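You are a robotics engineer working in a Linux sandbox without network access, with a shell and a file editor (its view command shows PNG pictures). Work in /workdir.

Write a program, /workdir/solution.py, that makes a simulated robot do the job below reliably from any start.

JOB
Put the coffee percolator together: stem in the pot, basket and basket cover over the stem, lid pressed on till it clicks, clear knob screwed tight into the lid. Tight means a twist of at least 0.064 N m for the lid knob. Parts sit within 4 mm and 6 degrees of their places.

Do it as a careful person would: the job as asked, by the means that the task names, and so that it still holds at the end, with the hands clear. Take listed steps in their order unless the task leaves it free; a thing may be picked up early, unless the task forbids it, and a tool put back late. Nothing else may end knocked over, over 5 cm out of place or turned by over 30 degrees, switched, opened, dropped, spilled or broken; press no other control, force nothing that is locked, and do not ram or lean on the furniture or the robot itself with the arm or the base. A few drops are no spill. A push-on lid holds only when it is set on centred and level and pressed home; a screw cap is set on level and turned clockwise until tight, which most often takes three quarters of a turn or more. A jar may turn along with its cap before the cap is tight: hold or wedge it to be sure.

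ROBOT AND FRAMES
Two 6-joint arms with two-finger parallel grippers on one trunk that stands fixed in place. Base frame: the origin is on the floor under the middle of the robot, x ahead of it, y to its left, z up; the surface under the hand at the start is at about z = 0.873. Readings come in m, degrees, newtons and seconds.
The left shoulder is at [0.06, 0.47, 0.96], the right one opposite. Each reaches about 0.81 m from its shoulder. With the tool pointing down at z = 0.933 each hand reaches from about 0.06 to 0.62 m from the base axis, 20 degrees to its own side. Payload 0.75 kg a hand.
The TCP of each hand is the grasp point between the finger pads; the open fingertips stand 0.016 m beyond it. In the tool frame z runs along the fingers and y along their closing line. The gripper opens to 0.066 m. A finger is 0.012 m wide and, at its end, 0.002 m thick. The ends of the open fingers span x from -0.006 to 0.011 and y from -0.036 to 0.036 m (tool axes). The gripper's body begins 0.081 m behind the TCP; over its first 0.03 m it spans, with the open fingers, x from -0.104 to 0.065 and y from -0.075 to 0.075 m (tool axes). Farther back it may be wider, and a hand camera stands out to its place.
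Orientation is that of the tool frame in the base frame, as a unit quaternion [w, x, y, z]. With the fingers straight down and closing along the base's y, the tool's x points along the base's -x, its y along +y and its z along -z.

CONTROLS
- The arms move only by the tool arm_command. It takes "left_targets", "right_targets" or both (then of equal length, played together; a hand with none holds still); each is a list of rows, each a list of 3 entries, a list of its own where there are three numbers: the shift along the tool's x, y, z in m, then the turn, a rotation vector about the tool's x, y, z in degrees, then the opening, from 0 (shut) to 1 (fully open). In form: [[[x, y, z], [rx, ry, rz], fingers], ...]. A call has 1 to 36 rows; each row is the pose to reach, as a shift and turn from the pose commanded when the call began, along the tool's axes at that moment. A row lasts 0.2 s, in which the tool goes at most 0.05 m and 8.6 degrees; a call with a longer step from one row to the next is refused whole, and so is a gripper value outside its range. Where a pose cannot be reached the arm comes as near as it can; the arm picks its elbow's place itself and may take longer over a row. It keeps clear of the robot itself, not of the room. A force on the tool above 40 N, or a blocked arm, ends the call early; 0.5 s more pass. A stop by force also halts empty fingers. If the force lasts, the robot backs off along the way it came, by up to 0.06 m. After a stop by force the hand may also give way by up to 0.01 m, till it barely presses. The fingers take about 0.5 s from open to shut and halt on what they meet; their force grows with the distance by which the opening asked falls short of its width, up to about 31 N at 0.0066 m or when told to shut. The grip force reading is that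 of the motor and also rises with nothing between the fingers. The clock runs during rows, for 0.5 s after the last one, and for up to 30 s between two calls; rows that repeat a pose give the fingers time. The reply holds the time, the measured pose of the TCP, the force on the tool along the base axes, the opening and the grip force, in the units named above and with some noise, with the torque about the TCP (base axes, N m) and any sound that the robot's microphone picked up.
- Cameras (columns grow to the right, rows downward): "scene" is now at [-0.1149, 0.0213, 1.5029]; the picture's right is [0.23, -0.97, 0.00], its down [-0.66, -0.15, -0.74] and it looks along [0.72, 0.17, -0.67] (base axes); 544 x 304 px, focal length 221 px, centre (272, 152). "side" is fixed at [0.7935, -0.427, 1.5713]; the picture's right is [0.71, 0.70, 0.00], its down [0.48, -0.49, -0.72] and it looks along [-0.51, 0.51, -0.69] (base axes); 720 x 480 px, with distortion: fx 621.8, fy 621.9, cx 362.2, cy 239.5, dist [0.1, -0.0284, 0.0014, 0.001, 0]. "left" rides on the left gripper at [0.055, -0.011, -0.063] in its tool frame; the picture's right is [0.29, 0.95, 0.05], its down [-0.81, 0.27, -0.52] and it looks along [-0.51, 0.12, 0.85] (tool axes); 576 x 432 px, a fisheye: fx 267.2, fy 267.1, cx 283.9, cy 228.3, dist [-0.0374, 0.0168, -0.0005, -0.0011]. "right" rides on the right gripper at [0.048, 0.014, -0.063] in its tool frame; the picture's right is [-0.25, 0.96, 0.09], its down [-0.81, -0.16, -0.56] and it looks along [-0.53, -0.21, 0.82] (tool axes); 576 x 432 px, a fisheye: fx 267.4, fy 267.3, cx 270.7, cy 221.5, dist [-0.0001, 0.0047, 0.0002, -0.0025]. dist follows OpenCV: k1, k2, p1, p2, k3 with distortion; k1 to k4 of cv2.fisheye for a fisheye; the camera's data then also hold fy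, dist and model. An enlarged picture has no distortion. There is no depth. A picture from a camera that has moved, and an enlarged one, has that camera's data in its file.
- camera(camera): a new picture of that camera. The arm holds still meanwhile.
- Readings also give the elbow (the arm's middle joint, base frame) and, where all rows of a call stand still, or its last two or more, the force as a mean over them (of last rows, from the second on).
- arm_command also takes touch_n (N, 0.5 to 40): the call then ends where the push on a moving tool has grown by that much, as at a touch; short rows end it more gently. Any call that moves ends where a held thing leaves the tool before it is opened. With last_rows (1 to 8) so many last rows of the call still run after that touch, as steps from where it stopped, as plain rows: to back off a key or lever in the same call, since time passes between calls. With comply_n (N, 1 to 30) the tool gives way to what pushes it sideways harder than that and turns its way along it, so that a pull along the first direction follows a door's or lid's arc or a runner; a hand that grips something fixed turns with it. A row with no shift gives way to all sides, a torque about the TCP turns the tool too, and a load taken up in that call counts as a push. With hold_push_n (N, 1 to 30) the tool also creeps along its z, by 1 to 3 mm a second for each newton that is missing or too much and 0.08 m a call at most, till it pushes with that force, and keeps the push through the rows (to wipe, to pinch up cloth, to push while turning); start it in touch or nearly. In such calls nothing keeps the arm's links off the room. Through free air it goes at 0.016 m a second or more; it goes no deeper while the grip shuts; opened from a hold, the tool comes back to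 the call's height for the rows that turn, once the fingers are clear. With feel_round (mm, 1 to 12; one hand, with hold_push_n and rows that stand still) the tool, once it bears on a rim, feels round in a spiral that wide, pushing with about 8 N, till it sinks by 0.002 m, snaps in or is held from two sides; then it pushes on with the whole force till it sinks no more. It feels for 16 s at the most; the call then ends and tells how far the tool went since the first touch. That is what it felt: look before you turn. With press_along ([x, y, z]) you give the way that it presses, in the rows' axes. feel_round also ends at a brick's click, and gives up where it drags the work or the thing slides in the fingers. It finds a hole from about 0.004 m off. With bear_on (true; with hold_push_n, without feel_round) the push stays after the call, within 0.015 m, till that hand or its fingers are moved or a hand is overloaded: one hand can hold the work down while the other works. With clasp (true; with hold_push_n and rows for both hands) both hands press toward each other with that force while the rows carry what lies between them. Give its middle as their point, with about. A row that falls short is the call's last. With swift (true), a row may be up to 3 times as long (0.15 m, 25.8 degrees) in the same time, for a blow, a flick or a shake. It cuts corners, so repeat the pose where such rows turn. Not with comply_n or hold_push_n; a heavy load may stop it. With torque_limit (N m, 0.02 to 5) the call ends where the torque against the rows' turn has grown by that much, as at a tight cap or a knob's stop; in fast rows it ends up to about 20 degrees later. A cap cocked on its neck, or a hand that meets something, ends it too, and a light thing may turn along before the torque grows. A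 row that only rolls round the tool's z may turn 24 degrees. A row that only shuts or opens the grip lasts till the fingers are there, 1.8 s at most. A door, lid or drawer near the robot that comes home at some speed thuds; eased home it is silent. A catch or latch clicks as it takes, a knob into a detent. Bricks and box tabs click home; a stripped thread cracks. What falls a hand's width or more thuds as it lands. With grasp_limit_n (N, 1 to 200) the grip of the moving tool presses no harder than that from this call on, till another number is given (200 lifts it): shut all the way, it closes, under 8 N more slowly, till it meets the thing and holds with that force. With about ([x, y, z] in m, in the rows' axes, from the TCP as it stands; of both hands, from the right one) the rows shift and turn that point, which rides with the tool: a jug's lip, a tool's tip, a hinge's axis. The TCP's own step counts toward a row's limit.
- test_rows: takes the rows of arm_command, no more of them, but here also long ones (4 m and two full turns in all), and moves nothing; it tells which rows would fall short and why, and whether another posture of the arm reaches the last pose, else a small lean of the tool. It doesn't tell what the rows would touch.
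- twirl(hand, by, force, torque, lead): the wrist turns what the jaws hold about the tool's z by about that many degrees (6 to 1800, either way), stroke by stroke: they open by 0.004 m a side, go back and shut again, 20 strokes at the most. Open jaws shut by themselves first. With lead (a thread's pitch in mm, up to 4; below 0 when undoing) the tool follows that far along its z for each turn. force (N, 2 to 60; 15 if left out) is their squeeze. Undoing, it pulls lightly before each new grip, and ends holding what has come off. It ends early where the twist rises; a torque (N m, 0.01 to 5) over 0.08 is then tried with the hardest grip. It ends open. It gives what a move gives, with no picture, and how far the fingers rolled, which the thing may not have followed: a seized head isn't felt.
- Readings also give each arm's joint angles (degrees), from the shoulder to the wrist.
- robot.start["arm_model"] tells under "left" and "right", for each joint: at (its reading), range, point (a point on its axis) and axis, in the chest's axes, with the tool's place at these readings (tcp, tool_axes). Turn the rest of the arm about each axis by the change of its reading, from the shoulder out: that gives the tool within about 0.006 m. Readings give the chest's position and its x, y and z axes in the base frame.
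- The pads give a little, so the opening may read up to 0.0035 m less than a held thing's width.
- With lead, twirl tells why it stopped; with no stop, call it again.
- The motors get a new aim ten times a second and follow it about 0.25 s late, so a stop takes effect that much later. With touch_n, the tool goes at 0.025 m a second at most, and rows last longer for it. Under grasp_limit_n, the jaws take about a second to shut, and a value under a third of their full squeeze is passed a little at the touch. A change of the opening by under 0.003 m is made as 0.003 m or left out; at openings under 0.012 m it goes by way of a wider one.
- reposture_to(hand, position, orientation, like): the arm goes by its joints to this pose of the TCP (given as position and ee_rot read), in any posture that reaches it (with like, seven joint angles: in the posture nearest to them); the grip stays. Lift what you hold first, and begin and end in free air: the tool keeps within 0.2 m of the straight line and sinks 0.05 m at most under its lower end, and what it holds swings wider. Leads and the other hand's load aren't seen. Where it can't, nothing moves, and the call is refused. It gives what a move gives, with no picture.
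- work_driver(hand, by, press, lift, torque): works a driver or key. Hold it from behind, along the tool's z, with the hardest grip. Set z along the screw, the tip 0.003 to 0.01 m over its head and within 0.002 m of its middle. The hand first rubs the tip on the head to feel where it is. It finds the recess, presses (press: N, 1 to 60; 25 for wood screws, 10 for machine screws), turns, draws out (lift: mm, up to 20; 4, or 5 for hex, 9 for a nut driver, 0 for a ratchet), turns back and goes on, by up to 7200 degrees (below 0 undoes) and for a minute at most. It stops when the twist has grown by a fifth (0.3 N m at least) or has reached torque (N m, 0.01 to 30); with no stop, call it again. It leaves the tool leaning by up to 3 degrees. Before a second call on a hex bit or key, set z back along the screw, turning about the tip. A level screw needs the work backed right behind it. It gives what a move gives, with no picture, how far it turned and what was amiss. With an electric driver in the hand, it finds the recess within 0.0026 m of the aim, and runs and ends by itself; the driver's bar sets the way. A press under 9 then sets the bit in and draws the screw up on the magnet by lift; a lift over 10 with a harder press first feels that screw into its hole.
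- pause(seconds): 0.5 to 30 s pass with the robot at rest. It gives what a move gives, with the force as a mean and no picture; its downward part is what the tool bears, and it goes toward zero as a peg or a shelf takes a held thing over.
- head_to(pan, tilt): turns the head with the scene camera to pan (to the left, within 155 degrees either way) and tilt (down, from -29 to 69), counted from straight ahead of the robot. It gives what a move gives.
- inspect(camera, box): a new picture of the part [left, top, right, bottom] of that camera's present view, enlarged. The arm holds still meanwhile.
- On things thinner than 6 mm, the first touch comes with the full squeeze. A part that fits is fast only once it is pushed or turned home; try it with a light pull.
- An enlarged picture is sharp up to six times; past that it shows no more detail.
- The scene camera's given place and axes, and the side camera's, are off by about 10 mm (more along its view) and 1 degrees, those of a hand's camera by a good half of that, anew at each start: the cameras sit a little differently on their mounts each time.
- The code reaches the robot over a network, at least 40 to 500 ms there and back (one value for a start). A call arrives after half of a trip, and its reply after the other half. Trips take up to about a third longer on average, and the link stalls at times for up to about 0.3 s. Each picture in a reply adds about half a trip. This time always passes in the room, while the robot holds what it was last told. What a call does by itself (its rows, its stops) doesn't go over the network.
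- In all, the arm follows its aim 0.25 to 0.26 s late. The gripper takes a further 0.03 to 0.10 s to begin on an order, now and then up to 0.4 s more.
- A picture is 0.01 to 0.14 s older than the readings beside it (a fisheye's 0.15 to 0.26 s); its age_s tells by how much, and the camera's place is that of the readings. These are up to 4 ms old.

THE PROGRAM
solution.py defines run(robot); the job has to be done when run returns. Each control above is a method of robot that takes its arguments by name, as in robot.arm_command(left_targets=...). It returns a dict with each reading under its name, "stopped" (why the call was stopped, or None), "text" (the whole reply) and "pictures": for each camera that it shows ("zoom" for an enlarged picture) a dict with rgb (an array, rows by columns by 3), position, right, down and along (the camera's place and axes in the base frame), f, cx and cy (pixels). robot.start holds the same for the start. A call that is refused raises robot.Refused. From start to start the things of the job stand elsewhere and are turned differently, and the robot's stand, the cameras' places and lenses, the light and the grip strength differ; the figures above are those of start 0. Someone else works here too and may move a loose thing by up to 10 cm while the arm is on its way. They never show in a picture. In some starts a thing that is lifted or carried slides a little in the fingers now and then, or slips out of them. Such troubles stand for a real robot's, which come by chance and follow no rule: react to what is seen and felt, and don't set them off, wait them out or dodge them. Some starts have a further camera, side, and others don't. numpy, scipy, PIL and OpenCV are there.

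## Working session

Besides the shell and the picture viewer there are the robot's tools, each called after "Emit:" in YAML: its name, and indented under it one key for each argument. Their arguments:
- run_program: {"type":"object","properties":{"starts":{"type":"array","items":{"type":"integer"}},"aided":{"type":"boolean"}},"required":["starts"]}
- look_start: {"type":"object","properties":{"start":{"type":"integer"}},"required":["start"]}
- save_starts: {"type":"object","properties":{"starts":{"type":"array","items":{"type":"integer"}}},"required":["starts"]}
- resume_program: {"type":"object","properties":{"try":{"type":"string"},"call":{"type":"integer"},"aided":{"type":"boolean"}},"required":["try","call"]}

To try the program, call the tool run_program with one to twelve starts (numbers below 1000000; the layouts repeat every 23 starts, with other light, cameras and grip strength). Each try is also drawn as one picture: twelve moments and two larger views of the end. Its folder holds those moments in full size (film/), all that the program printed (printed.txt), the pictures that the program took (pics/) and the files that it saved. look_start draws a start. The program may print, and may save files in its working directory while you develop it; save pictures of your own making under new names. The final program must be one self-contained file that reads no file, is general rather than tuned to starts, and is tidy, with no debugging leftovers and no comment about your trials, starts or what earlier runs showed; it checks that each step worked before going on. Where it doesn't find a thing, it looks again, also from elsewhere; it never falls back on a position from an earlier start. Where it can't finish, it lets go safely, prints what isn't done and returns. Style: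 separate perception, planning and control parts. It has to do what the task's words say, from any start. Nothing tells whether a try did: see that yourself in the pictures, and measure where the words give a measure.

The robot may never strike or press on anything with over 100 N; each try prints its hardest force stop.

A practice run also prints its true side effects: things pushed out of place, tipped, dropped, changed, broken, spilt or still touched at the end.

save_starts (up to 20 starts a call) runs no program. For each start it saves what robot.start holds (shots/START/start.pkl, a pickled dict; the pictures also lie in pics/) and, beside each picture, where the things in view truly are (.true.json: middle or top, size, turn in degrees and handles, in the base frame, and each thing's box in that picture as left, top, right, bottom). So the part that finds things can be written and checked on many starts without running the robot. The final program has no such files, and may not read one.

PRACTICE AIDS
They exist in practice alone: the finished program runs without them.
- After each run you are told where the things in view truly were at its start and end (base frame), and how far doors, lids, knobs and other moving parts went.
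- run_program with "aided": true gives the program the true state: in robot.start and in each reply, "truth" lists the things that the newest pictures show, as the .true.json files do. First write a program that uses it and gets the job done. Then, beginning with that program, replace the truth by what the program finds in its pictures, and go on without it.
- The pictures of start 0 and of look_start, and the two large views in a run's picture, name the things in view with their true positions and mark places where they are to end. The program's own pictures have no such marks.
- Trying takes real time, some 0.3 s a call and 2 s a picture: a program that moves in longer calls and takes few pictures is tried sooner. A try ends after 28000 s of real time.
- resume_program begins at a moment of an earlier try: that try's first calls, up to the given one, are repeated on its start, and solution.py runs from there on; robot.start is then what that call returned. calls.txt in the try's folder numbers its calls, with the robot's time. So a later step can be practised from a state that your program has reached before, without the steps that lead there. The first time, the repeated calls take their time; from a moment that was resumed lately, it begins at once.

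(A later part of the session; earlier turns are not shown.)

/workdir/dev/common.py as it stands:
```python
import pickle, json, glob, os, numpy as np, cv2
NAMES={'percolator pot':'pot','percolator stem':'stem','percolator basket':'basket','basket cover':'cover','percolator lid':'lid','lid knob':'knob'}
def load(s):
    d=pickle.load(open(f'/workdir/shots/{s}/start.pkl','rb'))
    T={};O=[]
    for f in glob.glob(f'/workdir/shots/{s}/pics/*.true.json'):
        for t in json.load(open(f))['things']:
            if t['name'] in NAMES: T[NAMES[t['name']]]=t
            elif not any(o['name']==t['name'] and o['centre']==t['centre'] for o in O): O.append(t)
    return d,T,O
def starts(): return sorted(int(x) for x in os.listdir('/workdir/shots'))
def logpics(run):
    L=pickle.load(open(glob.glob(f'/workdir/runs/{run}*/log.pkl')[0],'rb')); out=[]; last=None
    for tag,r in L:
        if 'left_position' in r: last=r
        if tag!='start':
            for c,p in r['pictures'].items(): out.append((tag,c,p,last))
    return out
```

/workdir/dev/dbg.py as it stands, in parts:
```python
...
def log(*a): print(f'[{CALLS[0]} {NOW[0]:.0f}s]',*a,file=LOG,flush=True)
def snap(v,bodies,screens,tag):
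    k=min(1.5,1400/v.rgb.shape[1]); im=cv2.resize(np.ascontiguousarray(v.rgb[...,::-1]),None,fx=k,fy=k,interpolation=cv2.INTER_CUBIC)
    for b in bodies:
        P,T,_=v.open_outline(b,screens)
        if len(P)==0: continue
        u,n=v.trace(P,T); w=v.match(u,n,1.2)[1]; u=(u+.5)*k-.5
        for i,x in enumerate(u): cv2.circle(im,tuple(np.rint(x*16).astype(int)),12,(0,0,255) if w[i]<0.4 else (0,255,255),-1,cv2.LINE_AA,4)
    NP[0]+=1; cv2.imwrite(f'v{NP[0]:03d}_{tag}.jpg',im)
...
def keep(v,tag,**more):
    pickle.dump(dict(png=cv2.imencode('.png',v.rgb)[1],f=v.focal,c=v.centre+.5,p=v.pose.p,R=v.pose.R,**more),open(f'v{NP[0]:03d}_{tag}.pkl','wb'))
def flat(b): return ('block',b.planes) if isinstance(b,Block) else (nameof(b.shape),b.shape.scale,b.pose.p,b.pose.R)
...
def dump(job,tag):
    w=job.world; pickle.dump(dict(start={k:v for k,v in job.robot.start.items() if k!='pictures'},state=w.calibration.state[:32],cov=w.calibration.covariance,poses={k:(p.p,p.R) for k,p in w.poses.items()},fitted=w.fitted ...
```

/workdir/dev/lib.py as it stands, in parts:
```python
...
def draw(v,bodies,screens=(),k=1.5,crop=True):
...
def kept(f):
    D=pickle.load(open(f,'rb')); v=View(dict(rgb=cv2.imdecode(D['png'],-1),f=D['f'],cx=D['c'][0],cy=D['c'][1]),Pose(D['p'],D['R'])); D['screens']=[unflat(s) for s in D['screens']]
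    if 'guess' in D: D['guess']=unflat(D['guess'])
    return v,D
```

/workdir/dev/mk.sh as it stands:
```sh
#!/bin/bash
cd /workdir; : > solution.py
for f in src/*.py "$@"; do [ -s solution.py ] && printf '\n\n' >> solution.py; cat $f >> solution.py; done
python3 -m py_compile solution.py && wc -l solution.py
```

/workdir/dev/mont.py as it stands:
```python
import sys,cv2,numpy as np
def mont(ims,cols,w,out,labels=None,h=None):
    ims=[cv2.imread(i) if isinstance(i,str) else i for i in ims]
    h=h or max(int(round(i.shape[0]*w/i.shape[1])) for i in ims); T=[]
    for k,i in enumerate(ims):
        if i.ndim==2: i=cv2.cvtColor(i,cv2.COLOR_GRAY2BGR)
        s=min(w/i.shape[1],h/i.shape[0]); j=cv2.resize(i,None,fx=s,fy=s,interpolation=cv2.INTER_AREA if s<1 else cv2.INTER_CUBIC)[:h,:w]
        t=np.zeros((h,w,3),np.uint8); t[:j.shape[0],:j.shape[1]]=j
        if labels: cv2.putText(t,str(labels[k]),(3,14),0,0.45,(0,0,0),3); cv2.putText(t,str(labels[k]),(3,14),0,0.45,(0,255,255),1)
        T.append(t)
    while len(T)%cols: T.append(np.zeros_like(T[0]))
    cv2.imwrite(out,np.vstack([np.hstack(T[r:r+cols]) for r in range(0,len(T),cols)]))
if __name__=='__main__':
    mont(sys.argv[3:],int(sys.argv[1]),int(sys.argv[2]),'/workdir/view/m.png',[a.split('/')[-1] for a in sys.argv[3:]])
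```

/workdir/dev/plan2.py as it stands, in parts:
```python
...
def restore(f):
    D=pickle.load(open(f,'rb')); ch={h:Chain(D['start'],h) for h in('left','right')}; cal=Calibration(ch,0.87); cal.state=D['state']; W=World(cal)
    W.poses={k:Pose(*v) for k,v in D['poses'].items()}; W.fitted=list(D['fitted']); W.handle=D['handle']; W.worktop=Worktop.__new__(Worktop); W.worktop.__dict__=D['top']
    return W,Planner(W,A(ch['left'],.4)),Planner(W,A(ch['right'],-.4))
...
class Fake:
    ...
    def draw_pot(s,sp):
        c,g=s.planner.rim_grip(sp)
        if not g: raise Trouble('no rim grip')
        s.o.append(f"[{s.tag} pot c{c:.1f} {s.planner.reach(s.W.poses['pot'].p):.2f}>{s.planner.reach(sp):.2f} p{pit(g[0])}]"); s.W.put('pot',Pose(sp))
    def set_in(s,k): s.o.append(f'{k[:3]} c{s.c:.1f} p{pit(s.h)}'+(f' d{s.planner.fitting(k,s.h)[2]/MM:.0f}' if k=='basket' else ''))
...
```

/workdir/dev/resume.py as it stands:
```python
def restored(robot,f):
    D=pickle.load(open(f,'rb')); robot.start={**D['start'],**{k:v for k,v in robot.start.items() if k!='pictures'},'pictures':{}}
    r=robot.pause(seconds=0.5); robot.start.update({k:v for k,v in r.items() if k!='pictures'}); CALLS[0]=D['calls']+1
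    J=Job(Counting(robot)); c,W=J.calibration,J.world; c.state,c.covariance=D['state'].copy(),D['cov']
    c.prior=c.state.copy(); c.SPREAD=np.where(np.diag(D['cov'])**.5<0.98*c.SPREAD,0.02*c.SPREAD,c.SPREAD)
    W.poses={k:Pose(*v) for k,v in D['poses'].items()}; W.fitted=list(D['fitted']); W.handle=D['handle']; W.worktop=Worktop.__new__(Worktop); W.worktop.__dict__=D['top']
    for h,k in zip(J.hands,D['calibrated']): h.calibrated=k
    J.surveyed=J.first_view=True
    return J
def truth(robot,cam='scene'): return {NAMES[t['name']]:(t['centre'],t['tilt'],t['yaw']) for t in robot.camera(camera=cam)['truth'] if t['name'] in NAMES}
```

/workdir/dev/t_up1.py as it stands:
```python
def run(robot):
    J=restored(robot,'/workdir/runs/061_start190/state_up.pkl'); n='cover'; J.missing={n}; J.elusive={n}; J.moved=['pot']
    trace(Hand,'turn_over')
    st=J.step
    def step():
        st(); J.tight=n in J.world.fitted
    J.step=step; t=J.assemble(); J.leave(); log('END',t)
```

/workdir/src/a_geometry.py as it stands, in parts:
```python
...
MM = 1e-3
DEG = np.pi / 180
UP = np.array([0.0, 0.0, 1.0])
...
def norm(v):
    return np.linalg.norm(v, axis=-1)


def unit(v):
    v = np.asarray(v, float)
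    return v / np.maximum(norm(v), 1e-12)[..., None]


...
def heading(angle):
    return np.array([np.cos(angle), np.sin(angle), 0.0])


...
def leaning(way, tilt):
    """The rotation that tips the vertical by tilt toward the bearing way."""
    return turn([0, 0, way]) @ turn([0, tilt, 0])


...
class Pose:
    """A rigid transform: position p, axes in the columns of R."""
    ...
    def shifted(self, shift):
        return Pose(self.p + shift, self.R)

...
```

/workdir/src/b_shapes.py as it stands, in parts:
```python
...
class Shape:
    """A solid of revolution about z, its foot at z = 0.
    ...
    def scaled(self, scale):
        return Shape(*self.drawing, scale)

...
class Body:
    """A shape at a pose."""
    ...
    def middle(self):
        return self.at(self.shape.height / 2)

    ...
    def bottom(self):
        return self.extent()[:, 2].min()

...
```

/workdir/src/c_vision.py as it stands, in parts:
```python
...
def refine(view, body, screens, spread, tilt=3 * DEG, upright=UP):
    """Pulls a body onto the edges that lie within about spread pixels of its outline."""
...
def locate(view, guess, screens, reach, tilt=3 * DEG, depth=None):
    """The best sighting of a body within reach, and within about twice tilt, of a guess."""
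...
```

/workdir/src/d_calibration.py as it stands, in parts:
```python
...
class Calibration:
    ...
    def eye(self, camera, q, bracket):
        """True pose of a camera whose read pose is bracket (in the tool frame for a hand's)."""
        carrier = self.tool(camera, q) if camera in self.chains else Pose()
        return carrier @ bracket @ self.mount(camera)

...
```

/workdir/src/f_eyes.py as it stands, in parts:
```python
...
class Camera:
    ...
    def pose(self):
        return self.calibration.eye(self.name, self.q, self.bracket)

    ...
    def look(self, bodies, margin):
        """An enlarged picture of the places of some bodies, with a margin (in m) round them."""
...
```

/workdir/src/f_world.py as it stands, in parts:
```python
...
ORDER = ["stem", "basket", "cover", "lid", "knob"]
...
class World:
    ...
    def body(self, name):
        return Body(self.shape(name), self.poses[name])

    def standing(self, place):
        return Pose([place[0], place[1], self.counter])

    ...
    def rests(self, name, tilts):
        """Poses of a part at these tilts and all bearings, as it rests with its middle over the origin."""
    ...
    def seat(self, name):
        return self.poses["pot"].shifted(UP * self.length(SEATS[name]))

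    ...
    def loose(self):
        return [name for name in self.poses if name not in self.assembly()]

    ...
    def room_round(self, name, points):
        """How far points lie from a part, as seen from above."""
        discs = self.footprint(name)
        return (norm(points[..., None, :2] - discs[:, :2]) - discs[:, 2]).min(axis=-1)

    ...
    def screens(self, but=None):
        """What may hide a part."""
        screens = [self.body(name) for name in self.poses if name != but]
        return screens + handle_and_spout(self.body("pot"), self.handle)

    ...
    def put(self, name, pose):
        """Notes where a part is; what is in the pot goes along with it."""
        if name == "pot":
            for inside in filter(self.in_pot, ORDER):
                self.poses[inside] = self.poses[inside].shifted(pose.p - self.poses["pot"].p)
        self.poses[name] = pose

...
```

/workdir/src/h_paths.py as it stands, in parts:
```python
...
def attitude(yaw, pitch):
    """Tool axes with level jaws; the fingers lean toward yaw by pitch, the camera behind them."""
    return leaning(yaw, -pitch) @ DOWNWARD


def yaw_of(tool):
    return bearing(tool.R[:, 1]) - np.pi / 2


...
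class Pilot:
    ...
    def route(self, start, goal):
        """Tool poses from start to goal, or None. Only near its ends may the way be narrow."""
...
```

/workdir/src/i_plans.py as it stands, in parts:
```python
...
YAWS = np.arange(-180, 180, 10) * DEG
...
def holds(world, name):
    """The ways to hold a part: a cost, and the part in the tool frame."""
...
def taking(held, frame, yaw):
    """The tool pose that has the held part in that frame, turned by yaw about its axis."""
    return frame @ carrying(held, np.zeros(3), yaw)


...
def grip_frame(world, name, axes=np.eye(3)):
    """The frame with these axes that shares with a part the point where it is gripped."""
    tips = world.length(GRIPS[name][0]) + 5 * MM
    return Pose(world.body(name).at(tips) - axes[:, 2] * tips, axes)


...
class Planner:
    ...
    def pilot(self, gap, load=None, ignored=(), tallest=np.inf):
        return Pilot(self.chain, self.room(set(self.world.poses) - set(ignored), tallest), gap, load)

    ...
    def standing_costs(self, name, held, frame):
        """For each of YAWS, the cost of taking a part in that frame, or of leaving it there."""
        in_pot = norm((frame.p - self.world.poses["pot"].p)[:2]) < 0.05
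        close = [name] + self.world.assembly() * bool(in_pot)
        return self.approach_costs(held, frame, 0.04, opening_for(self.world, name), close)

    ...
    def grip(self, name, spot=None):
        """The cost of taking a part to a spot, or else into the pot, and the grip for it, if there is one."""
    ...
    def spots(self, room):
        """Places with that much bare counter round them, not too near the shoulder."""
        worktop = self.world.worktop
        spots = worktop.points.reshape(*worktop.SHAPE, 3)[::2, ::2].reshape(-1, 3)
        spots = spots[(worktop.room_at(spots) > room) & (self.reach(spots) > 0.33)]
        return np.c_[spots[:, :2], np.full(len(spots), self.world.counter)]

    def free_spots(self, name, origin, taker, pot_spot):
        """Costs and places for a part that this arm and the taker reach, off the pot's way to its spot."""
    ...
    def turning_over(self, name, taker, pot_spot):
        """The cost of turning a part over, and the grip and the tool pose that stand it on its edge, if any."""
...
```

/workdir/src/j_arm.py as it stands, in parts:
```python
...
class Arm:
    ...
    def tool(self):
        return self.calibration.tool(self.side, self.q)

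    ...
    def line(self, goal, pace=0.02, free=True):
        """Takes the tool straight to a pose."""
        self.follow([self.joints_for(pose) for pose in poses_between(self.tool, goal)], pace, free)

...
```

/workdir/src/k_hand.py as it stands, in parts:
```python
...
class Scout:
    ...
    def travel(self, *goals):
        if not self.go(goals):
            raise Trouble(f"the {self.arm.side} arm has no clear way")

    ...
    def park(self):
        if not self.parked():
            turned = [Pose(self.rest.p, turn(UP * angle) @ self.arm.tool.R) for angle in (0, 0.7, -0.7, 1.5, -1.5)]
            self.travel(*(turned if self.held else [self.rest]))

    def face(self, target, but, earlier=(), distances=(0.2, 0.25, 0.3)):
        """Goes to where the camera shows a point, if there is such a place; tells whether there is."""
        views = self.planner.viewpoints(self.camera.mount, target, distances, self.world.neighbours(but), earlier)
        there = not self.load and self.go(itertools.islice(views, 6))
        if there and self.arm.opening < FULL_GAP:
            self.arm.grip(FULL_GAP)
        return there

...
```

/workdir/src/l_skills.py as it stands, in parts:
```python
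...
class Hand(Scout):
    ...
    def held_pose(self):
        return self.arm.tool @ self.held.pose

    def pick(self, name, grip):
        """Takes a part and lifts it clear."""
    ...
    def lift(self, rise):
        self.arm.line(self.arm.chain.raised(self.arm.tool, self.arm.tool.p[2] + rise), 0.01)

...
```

```bash
cd /workdir/dev && cat > plan3.py <<'EOF'
from plan2 import *
rng=np.random.default_rng(0)
W,L,R=restore('/workdir/runs/061_start190/state_up.pkl')
def test(W,L,R,n,xy):
    W.poses[n]=W.rests(n,[180])[0].shifted(W.standing(xy).p); o=[]
    for P in(L,R):
        t=time.time(); c,w=P.turning_over(n,L,W.poses['pot'].p); s=f'c{c:.1f}'
        if w:
            (held,yaw,ax),tool=w; st=taking(held,grip_frame(W,n,ax),yaw).shifted(UP*0.025)
            r=P.pilot(0.002,held,[n]).route(st,tool.shifted(UP*0.025)); s+=f' yaw {yaw_of(st)/DEG:.0f}>{yaw_of(tool)/DEG:.0f} at {tool.p[:2]} route {r and len(r)}'
        o.append(s+f' {time.time()-t:.1f}s')
    print(n,np.round(xy,2),*o,sep=' | ')
test(W,L,R,'cover',[0.364,0.074])
for f in sorted(glob.glob('/workdir/runs/059*/state_survey.pkl')):
    for n in('cover','lid'):
        W,L,R=restore(f)
        for k in ORDER[:ORDER.index(n)]: W.poses[k]=W.seat(k); W.fitted.append(k)
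        sp=L.spots(0.05); sp=sp[(norm(sp-W.poses['pot'].p)<0.18)&(norm(sp-W.poses['pot'].p)>0.1)]
        for k in set(W.loose())-{n}: sp=sp[W.room_round(k,sp)>0.05]
        if len(sp): test(W,L,R,n,sp[rng.integers(len(sp))][:2])
EOF
python3 plan3.py
```

```text
cover | [0.36 0.07] | c0.6 yaw -130>30 at [0.386 0.05 ] route 47 0.2s | c0.7 yaw -60>-10 at [0.353 0.023] route 32 0.2s
cover | [0.65 0.11] | c6.6 yaw -180>40 at [0.414 0.097] route 70 0.3s | cinf 0.1s
lid | [0.6  0.12] | c6.6 yaw -240>60 at [0.402 0.223] route 47 0.3s | cinf 0.1s
cover | [ 0.46 -0.14] | c7.0 yaw -230>30 at [0.353 0.075] route None 0.6s | c0.9 yaw -80>-30 at [ 0.345 -0.067] route 29 0.2s
lid | [ 0.39 -0.03] | c0.5 yaw 80>40 at [0.362 0.127] route 30 0.2s | c0.6 yaw -220>30 at [0.403 0.136] route 51 0.4s
cover | [0.49 0.21] | c0.8 yaw -180>60 at [0.458 0.242] route 58 0.3s | cinf 0.1s
lid | [0.38 0.  ] | c0.4 yaw 60>30 at [0.363 0.078] route 21 0.2s | c0.3 yaw -40>-20 at [ 0.403 -0.03 ] route 21 0.2s
cover | [0.45 0.06] | c0.8 yaw -160>30 at [0.489 0.09 ] route 53 0.3s | c0.9 yaw -80>-10 at [0.44  0.008] route 52 0.2s
lid | [0.43 0.04] | c0.7 yaw -170>30 at [0.494 0.09 ] route 50 0.2s | c0.6 yaw -80>-30 at [ 0.474 -0.134] route 36 0.2s
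cover | [0.4  0.23] | c0.6 yaw -90>-130 at [0.345 0.247] route 33 0.2s | cinf 0.1s
lid | [0.64 0.18] | cinf 0.2s | cinf 0.1s
cover | [0.56 0.08] | cinf 0.2s | cinf 0.1s
lid | [0.61 0.21] | c1.2 yaw -260>70 at [0.378 0.331] route 32 0.3s | cinf 0.1s
cover | [0.52 0.23] | c0.8 yaw 80>50 at [0.442 0.268] route 25 0.2s | cinf 0.1s
lid | [ 0.53 -0.04] | c4.2 yaw -210>10 at [ 0.411 -0.022] route 79 0.3s | c0.5 yaw -180>-20 at [ 0.48  -0.044] route 63 0.2s
cover | [0.75 0.14] | cinf 0.1s | cinf 0.1s
lid | [ 0.68 -0.03] | cinf 0.1s | cinf 0.1s
cover | [0.61 0.15] | c0.8 yaw -250>30 at [0.544 0.191] route 36 0.2s | cinf 0.1s
lid | [ 0.59 -0.08] | cinf 0.1s | c2.0 yaw -120>-220 at [ 0.336 -0.214] route 76 0.2s
cover | [ 0.47 -0.1 ] | cinf 0.1s | c0.8 yaw -70>-50 at [ 0.329 -0.174] route 27 0.2s
lid | [0.56 0.1 ] | c3.2 yaw -250>20 at [0.483 0.246] route 49 0.2s | cinf 0.1s
cover | [0.47 0.09] | c0.6 yaw 50>50 at [0.425 0.149] route 22 0.2s | c1.4 yaw -140>10 at [0.462 0.055] route 61 0.3s
lid | [ 0.64 -0.  ] | cinf 0.1s | cinf 0.1s
cover | [0.57 0.17] | c2.4 yaw -180>20 at [0.46 0.14] route 52 0.2s | cinf 0.1s
lid | [0.36 0.09] | c0.4 yaw 40>50 at [0.37 0.17] route 21 0.2s | c0.6 yaw -100>30 at [0.378 0.141] route 51 0.2s
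```

```bash
cd /workdir && tail -3 runs/061_start190/calls.txt | cut -c1-200; dev/mk.sh dev/dbg.py dev/resume.py dev/t_up1.py
```

```text
164 382.6 s arm_command
165 382.9 s inspect
166 390.0 s arm_command
2667 solution.py
```

Emit:
resume_program:
  try: "061_start190"
  call: 166

```text
start 190: the program ran to its end; ended at 507 s after 58 calls; force stops 0; side effects: none; picture: runs/062_start190/film.png
truly, at the start (base frame, m): percolator pot middle [0.498, 0.128, 0.941], turned -147.0 degrees; percolator stem middle [0.336, 0.286, 0.945], turned 45.0 degrees; percolator basket middle [0.38, -0.108, 0.895], turned -155.0 degrees; basket cover middle [0.343, 0.113, 0.882], turned -111.0 degrees; percolator lid middle [0.454, 0.288, 0.889], turned 155.0 degrees; lid knob middle [0.416, 0.018, 0.887], turned 58.0 degrees; dial middle [0.562, 0.286, 0.92], turned to 0.0 degrees (shut 0.0, open 355.0); kitchen timer middle [0.562, 0.286, 0.89], turned -48.0 degrees; utensil drawer middle [0.423, 0.065, 0.743], slid to 0.0 (shut 0.0, open 0.36); enamel mug middle [0.654, -0.395, 0.91], turned -124.0 degrees
truly, at the end (base frame, m): percolator pot middle [0.498, 0.127, 0.941], turned -148.0 degrees; percolator stem middle [0.509, 0.135, 0.949], turned 14.0 degrees; percolator basket middle [0.509, 0.136, 0.964], turned -139.0 degrees; basket cover middle [0.509, 0.136, 0.992], turned -3.0 degrees; percolator lid middle [0.454, 0.288, 0.889], turned 155.0 degrees; lid knob middle [0.416, 0.018, 0.887], turned 58.0 degrees; dial middle [0.562, 0.286, 0.92], turned to 0.0 degrees (shut 0.0, open 355.0); kitchen timer middle [0.562, 0.286, 0.89], turned -48.0 degrees; enamel mug middle [0.605, -0.253, 0.91], turned 151.0 degrees; dish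 brush middle [0.61, 0.396, 0.891], turned 6.0 degrees
truly, parts that move: dial turns from 0 (shut) to 355 (open) degrees: 0 at the start, 0 to 0 on the way, 0 at the end; utensil drawer slides from 0 (shut) to 360 (open) mm: 0 at the start, 0 to 0 on the way, 0 at the end
```

```bash
cd /workdir && cut -c1-170 runs/062_start190/log.txt; grep -c . runs/062_start190/printed.txt; ls runs/062_start190/film
```

```text
[172 400s]   v1 find cover left rests 1 None
[172 400s]   v2 find cover left rests 1 lk 1.14 [366.6  75.  884.9] -1.00
[174 404s]   v3 cover sc 0.55 sh 1.00 lk 1.00 r16 d [-0.3 -0.5 14.2] tilt [0.1 0. ]
[174 404s]   v4 cover sc 0.78 sh 1.00 lk 1.37 r16 d [ 1.7 -0.2 -2.6] tilt [0.  0.1]
[174 404s] TURN_OVER left cover
[176 412s]   v5 cover sc 0.83 sh 0.65 lk 1.48 r15 d [-1.3 -0.2 -1. ] tilt [ 0.3 -0.2]
[182 421s]   v6 cover sc 0.74 sh 0.75 lk 1.35 r10 d [-0.6 -1.4 -3.9] tilt [-1.4  0. ]
[190 445s]   v7 find cover left rests 1 lk 1.19 [365.6  88.4 870.5] 1.00
[192 448s]   v8 cover sc 0.74 sh 1.00 lk 1.33 r16 d [ 1.5 -0.1 -2.3] tilt [-0.2 -1.1]
[192 448s]   v9 cover sc 0.47 sh 1.00 lk 0.88 r16 d [ -0.7   0.7 -12.8] tilt [1.1 0.3]
[194 452s]   v10 cover sc 0.77 sh 1.00 lk 1.35 r15 d [-0.9  0.2  1.5] tilt [ 0.1 -0.2]
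[201 463s]   v11 cover sc 0.69 sh 0.77 lk 1.23 r8 d [-0.5 -0.6  0.3] tilt [-0.2  0.3]
[203 468s]   v12 pot sc 0.82 sh 0.63 lk 1.38 r15 d [ 0.3 -0.9  0.2] tilt [ 0.1 -0.2]
[204 468s]   v13 stem sc 0.73 sh 0.24 lk 0.00 r5 d [-0.1  0.9  1.2] tilt [-0.  -0.2]
[205 468s]   v14 cover sc 0.60 sh 0.76 lk 1.18 r8 d [ 1.1 -0.2 -1. ] tilt [-0.2 -0.2]
[207 473s]   v15 cover sc 0.72 sh 0.76 lk 1.30 r8 d [ 0.2 -0.4  0. ] tilt [0.  0.1]
[220 495s]   v16 pot sc 0.83 sh 0.71 lk 1.39 r15 d [-0.1 -0.3  0.3] tilt [ 0.  -0.2]
[221 495s]   v17 cover sc 0.83 sh 0.71 lk 1.47 r8 d [-0.5  2.1  0.6] tilt [ 0.1 -0.1]
[224 506s] END []
0
00_239s.png
01_259s.png
02_288s.png
03_308s.png
04_324s.png
05_346s.png
06_390s.png
07_393s.png
08_414s.png
09_438s.png
10_485s.png
11_507s.png
```

View /workdir/runs/062_start190/film.png

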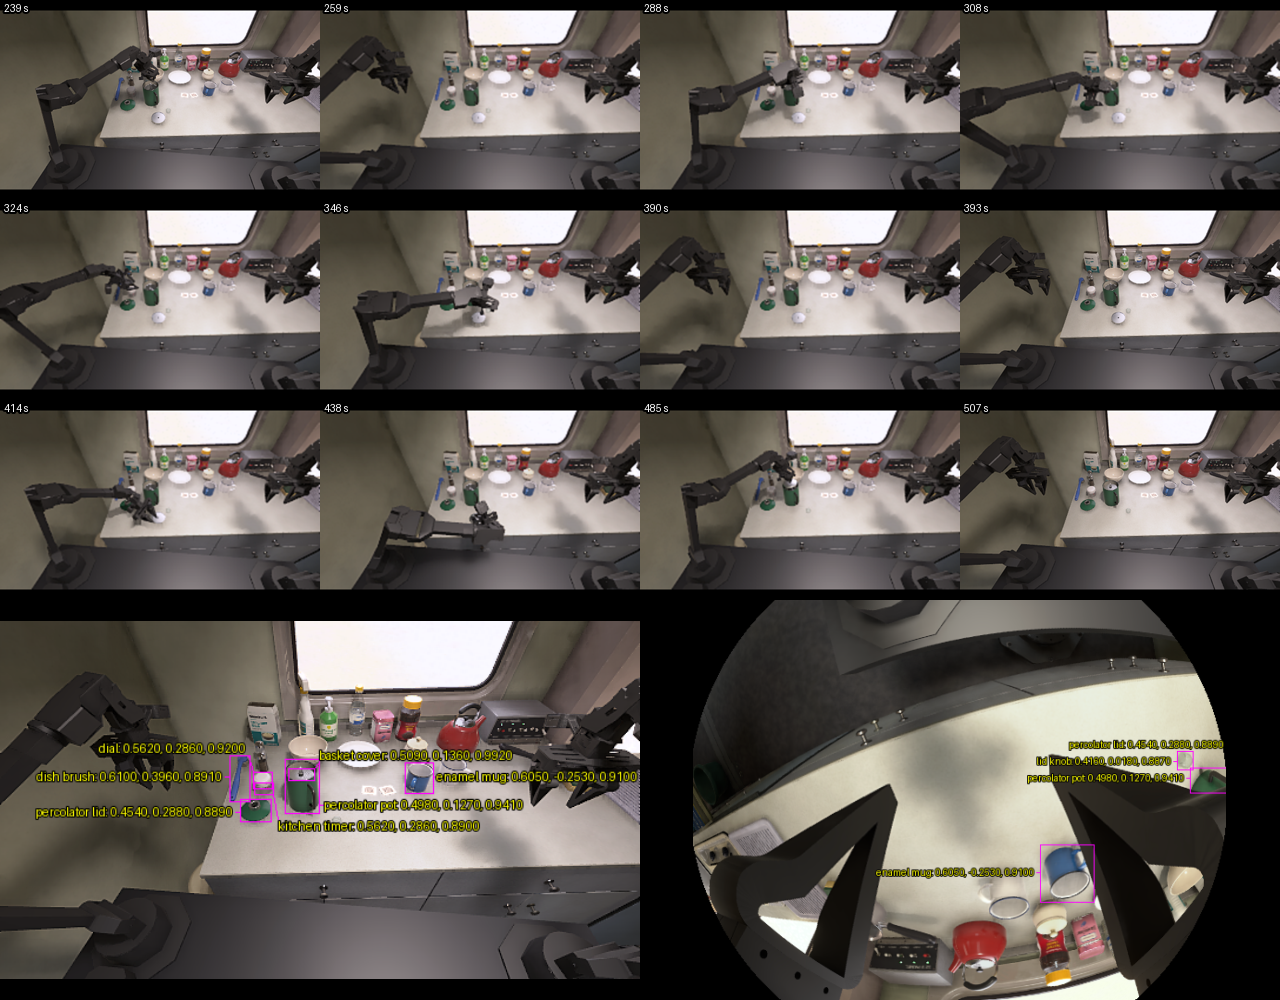

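```bash
cd /workdir && ls runs/062_start190/*.pkl | grep state; tail -1 runs/062_start190/calls.txt; cat > dev/flip.py <<'EOF'
def lay_upside_down(J,n,skip=0):
    W,h=J.world,J.worker; P=h.planner; opts=[]
    held=next(iter(holds(W,n)))[1]; picks=P.standing_costs(n,held,grip_frame(W,n)); pilot=P.pilot(0.05,held,[n])
    for (c,spot),yaw in itertools.product(P.free_spots(n,W.poses[n].p,P,W.poses['pot'].p)[skip:],YAWS):
        R=attitude(yaw,66*DEG); part=Body(held.shape,Pose(R=R)@held.pose)
        tool=Pose(spot+heading(yaw)*0.04-np.r_[part.middle[:2],part.bottom()],R); ends=tool,tool.shifted(-tool.axis*0.06)
        c+=max(map(P.strain,ends))
        if c<20 and min(map(pilot.clearance,ends))>7*MM: opts.append((c,tool))
    c,tool=min(opts,key=lambda o:o[0]); log('flip',picks.min(),c,tool.p/MM)
    h.pick(n,(held,YAWS[picks.argmin()],np.eye(3))); h.travel(tool.shifted(UP*0.025)); h.arm.line(tool,0.006,free=False)
    W.put(n,W.standing(h.held_pose().p-unit(tool.axis*[1,1,0])*0.05)); h.load=h.held=None; h.arm.grip(0.06); h.arm.line(tool.shifted(-tool.axis*0.06),0.006); h.lift(0.05)
EOF
cat > dev/t_up2.py <<'EOF'
def run(robot):
    J=restored(robot,'/workdir/runs/061_start190/state_up.pkl'); W=J.world; W.put('cover',W.seat('cover')); W.fitted.append('cover')
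    lay_upside_down(J,'lid'); h=J.worker; earlier=[]
    for k in range(5):
        h.face(W.body('lid').middle,'lid',earlier,(0.2,0.23)); earlier.append(h.arm.q)
        v=h.camera.look([W.body('lid')],0.025); snap(v,[],[],'under'); keep(v,'under',screens=[flat(x) for x in h.screens('lid')],at=W.poses['lid'].p)
    h.park(); dump(J,'up'); log('END')
EOF
dev/mk.sh dev/dbg.py dev/resume.py dev/flip.py dev/t_up2.py
```

```text
224 506.4 s arm_command
2680 solution.py
```

Emit:
resume_program:
  try: "062_start190"
  call: 224

```text
start 190: the program ran to its end; ended at 595 s after 33 calls; force stops 0; side effects: none; picture: runs/063_start190/film.png
truly, at the start (base frame, m): percolator pot middle [0.498, 0.128, 0.941], turned -147.0 degrees; percolator stem middle [0.336, 0.286, 0.945], turned 45.0 degrees; percolator basket middle [0.38, -0.108, 0.895], turned -155.0 degrees; basket cover middle [0.343, 0.113, 0.882], turned -111.0 degrees; percolator lid middle [0.454, 0.288, 0.889], turned 155.0 degrees; lid knob middle [0.416, 0.018, 0.887], turned 58.0 degrees; dial middle [0.562, 0.286, 0.92], turned to 0.0 degrees (shut 0.0, open 355.0); kitchen timer middle [0.562, 0.286, 0.89], turned -48.0 degrees; utensil drawer middle [0.423, 0.065, 0.743], slid to 0.0 (shut 0.0, open 0.36); enamel mug middle [0.654, -0.395, 0.91], turned -124.0 degrees
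truly, at the end (base frame, m): percolator pot middle [0.499, 0.127, 0.941], turned -148.0 degrees; percolator stem middle [0.509, 0.133, 0.949], turned 13.0 degrees; percolator basket middle [0.509, 0.133, 0.964], turned -144.0 degrees; basket cover middle [0.371, 0.083, 0.882], turned 11.0 degrees; percolator lid middle [0.438, 0.34, 0.889], turned -88.0 degrees; lid knob middle [0.416, 0.018, 0.887], turned 58.0 degrees; dial middle [0.562, 0.286, 0.92], turned to 0.0 degrees (shut 0.0, open 355.0); kitchen timer middle [0.562, 0.286, 0.89], turned -48.0 degrees; enamel mug middle [0.605, -0.253, 0.91], turned 151.0 degrees; dish brush middle [0.61, 0.396, 0.891], turned 6.0 degrees
truly, parts that move: dial turns from 0 (shut) to 355 (open) degrees: 0 at the start, 0 to 0 on the way, 0 at the end; utensil drawer slides from 0 (shut) to 360 (open) mm: 0 at the start, 0 to 0 on the way, 0 at the end
```

```bash
cd /workdir && cut -c1-170 runs/063_start190/log.txt; python3 dev/mont.py 3 480 runs/063_start190/v*_under.jpg runs/063_start190/film/0[0-9]*.png; ls runs/063_start190/film
```

```text
[170 0s] flip 0.5486687452103227 0.2290747386282701 [444.5 306.7 921.8]
[173 520s]   v1 lid sc 0.81 sh 0.87 lk 1.48 r15 d [-0.8  0.3  0.2] tilt [-0.1 -0.3]
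[179 529s]   v2 lid sc 0.87 sh 0.80 lk 1.57 r8 d [0.2 0.9 0.1] tilt [ 0.2 -0.5]
[199 595s] END
00_383s.png
01_404s.png
02_427s.png
03_427s.png
04_453s.png
05_477s.png
06_506s.png
07_509s.png
08_538s.png
09_538s.png
10_566s.png
11_595s.png
```

View /workdir/view/m.png

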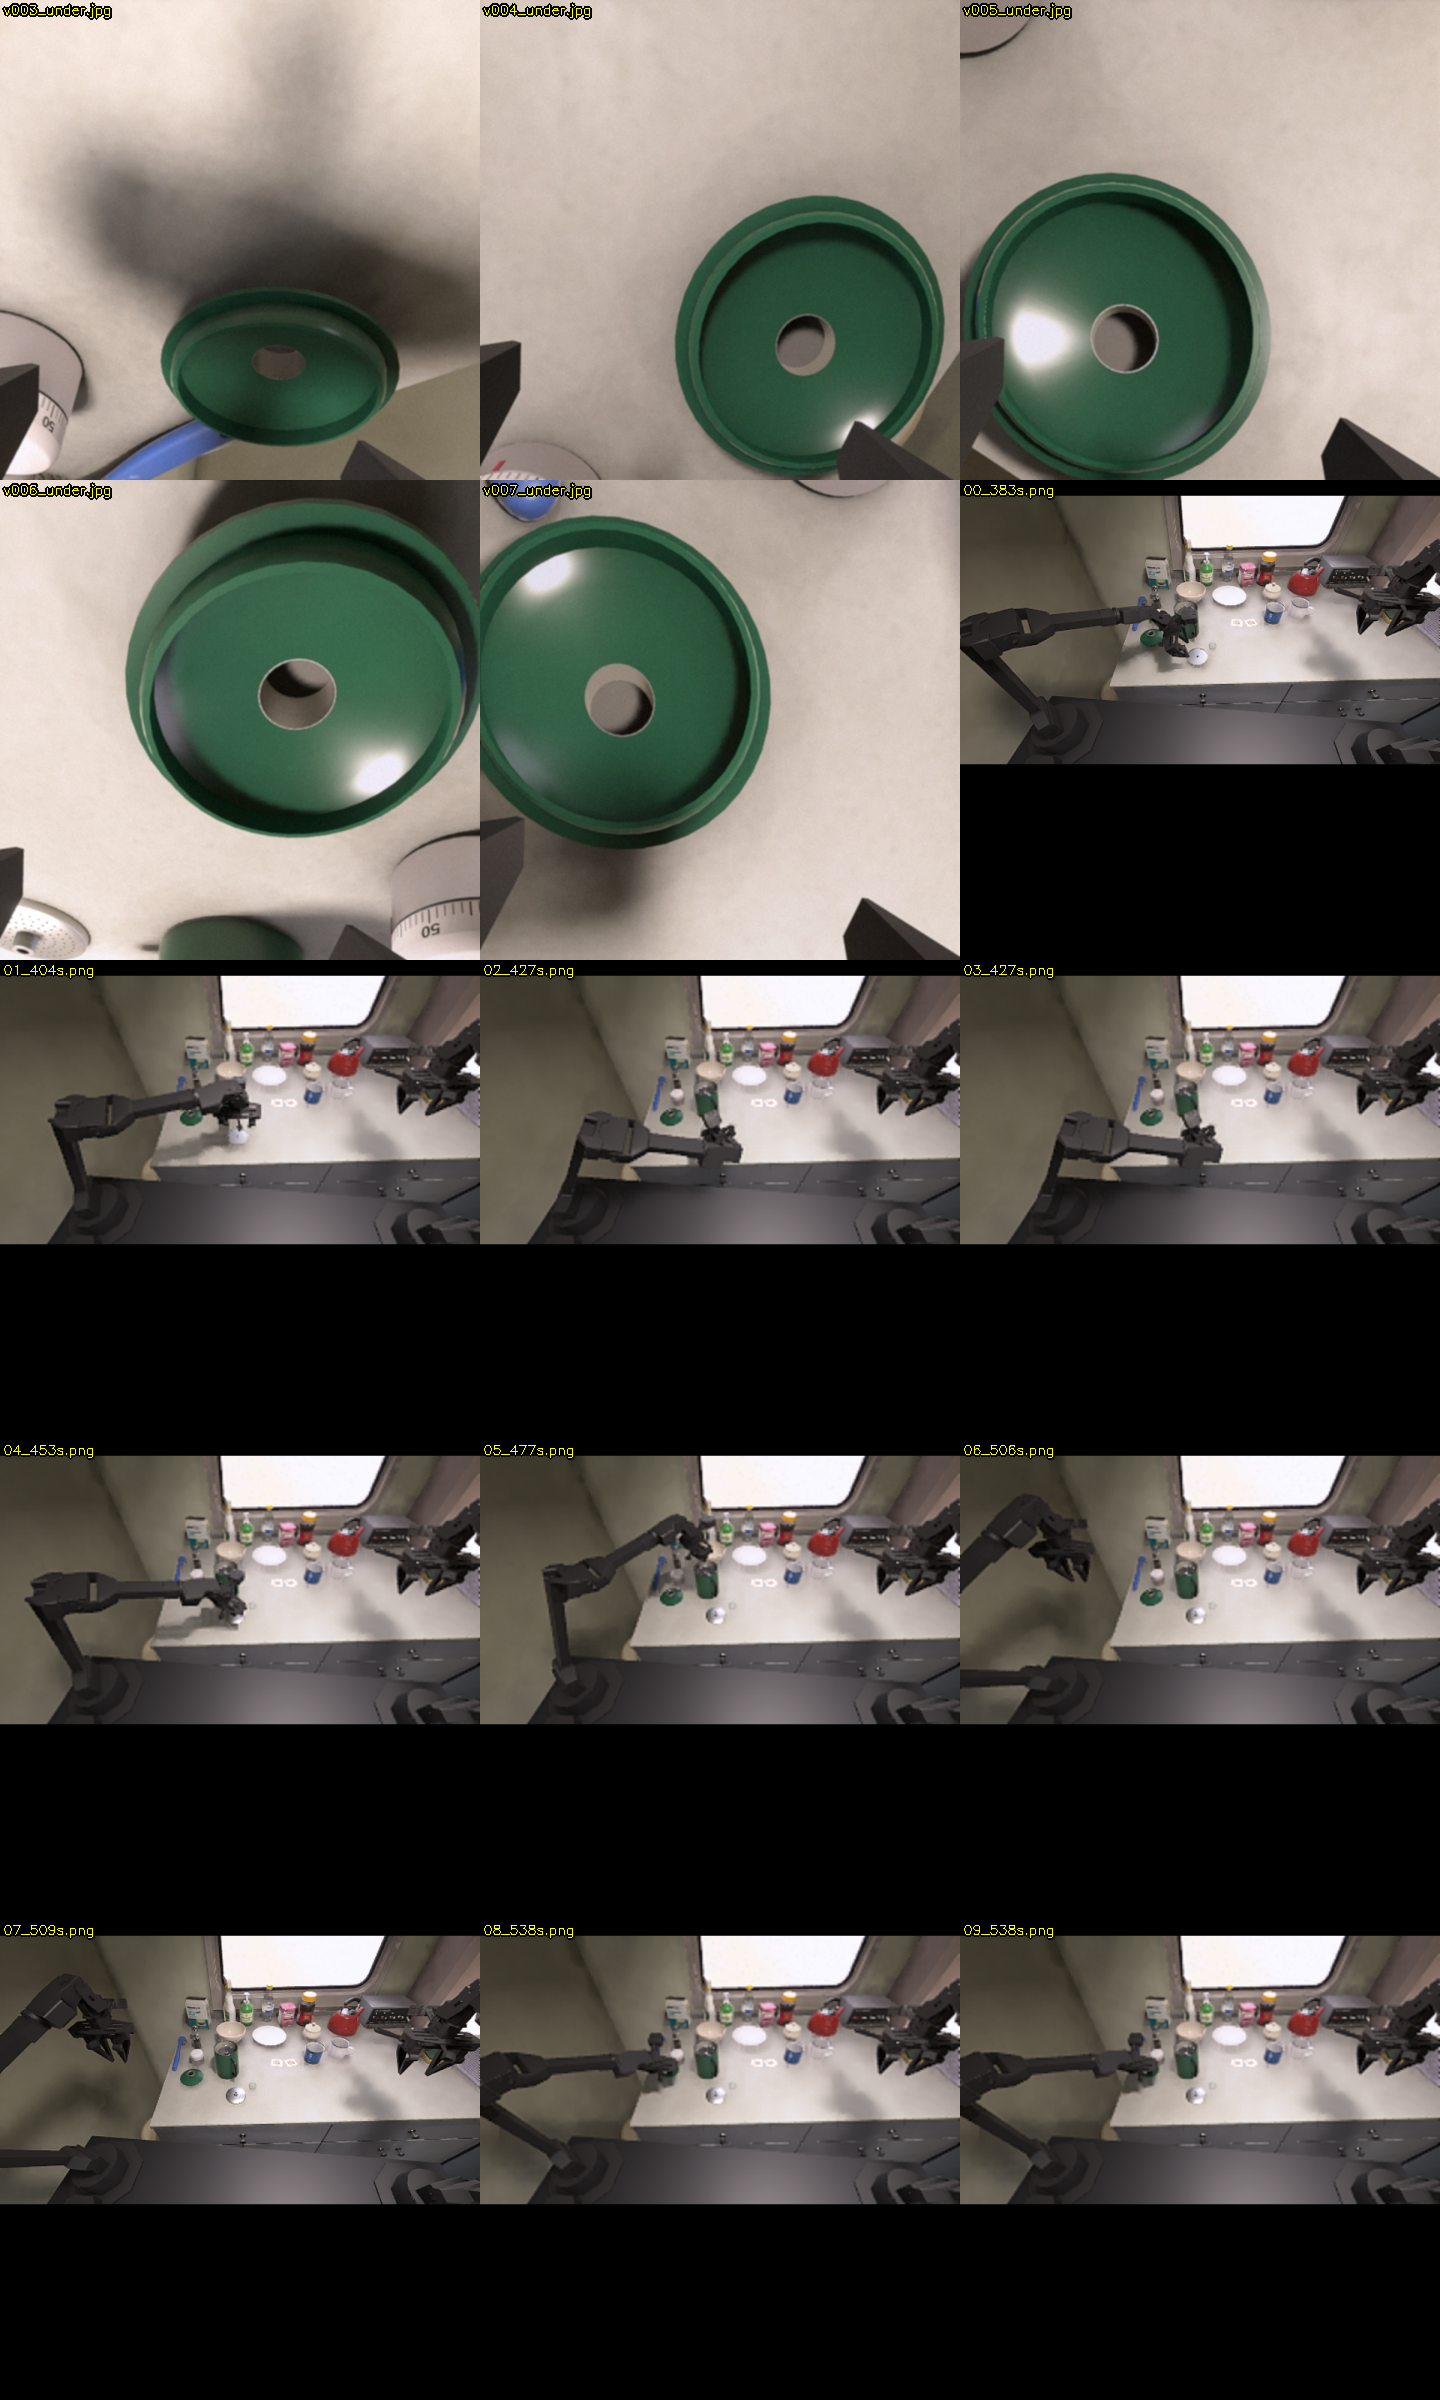

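```bash
cd /workdir/dev && cat > under2.py <<'EOF'
from lib import *
fs=sorted(glob.glob('/workdir/runs/063_start190/*_under.pkl'))
V=[kept(f) for f in fs]
sc=1.0137; cz=0.8705
def shape(r0,r1,z1,r3,z3):
    return Shape([(r3,z3),(r1,z1),(r1,0),(r0,0), (46, 7.6), (50, 7.6), (50.15, 9.7), (32.2, 17.3),(18.14, 20.25), (18.14, 32.6), (17.7, 33.1), (12.37, 33.1), (11.3, 31.65), (r3, z3)], rings=[0,1,2,3,5,6,8,9,11,12], sides=[8], pivot=10).scaled(sc)
par=[44,41.5,10,11.3,18]
def fit(par,poses):
    sh=shape(*par); return [refine(v,Body(sh,p),D['screens'],3,2*DEG,-UP) for (v,D),p in zip(V,poses)]
sh=shape(*par)
poses=[locate(v,Body(sh,Pose([0.438,0.34,cz+0.0335],leaning(0,np.pi))),D['screens'],0.016,2*DEG).pose for v,D in V]
best=np.mean([s.score for s in fit(par,poses)]); print(best)
for step in (1,0.5,0.2):
  for it in range(3):
    for k in range(5):
        for d in (-step,step):
            p=list(par); p[k]+=d; ss=fit(p,poses); m=np.mean([s.score for s in ss])
            if m>best: best,par,poses=m,p,[s.pose for s in ss]
  print(par,best)
ss=fit(par,poses)
for s in ss: print(s.score,s.pose.p/MM,s.pose.axis)
mont([draw(v,s,D['screens']) for (v,D),s in zip(V,ss)],3,440,'/workdir/view/m.png')
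EOF
python3 under2.py
```

```text
0.656327004246259
[44, 41.5, 8, 11.3, 17] 0.7510288070560944
[43.5, 41.5, 8.5, 11.8, 17.5] 0.7730814294269347
[43.7, 41.7, 8.3, 11.8, 17.3] 0.8424649349166851
0.7899118110468661 [445.67  340.072 904.539] [-0.     0.001 -1.   ]
0.8654340735871667 [445.221 339.11  904.411] [ 0.002  0.    -1.   ]
0.8620364821451973 [445.157 339.602 904.415] [ 0.001  0.004 -1.   ]
0.8246487384045897 [444.838 339.008 904.633] [-0.     0.001 -1.   ]
0.8719610517415524 [444.899 339.551 904.33 ] [-0.001  0.004 -1.   ]
```

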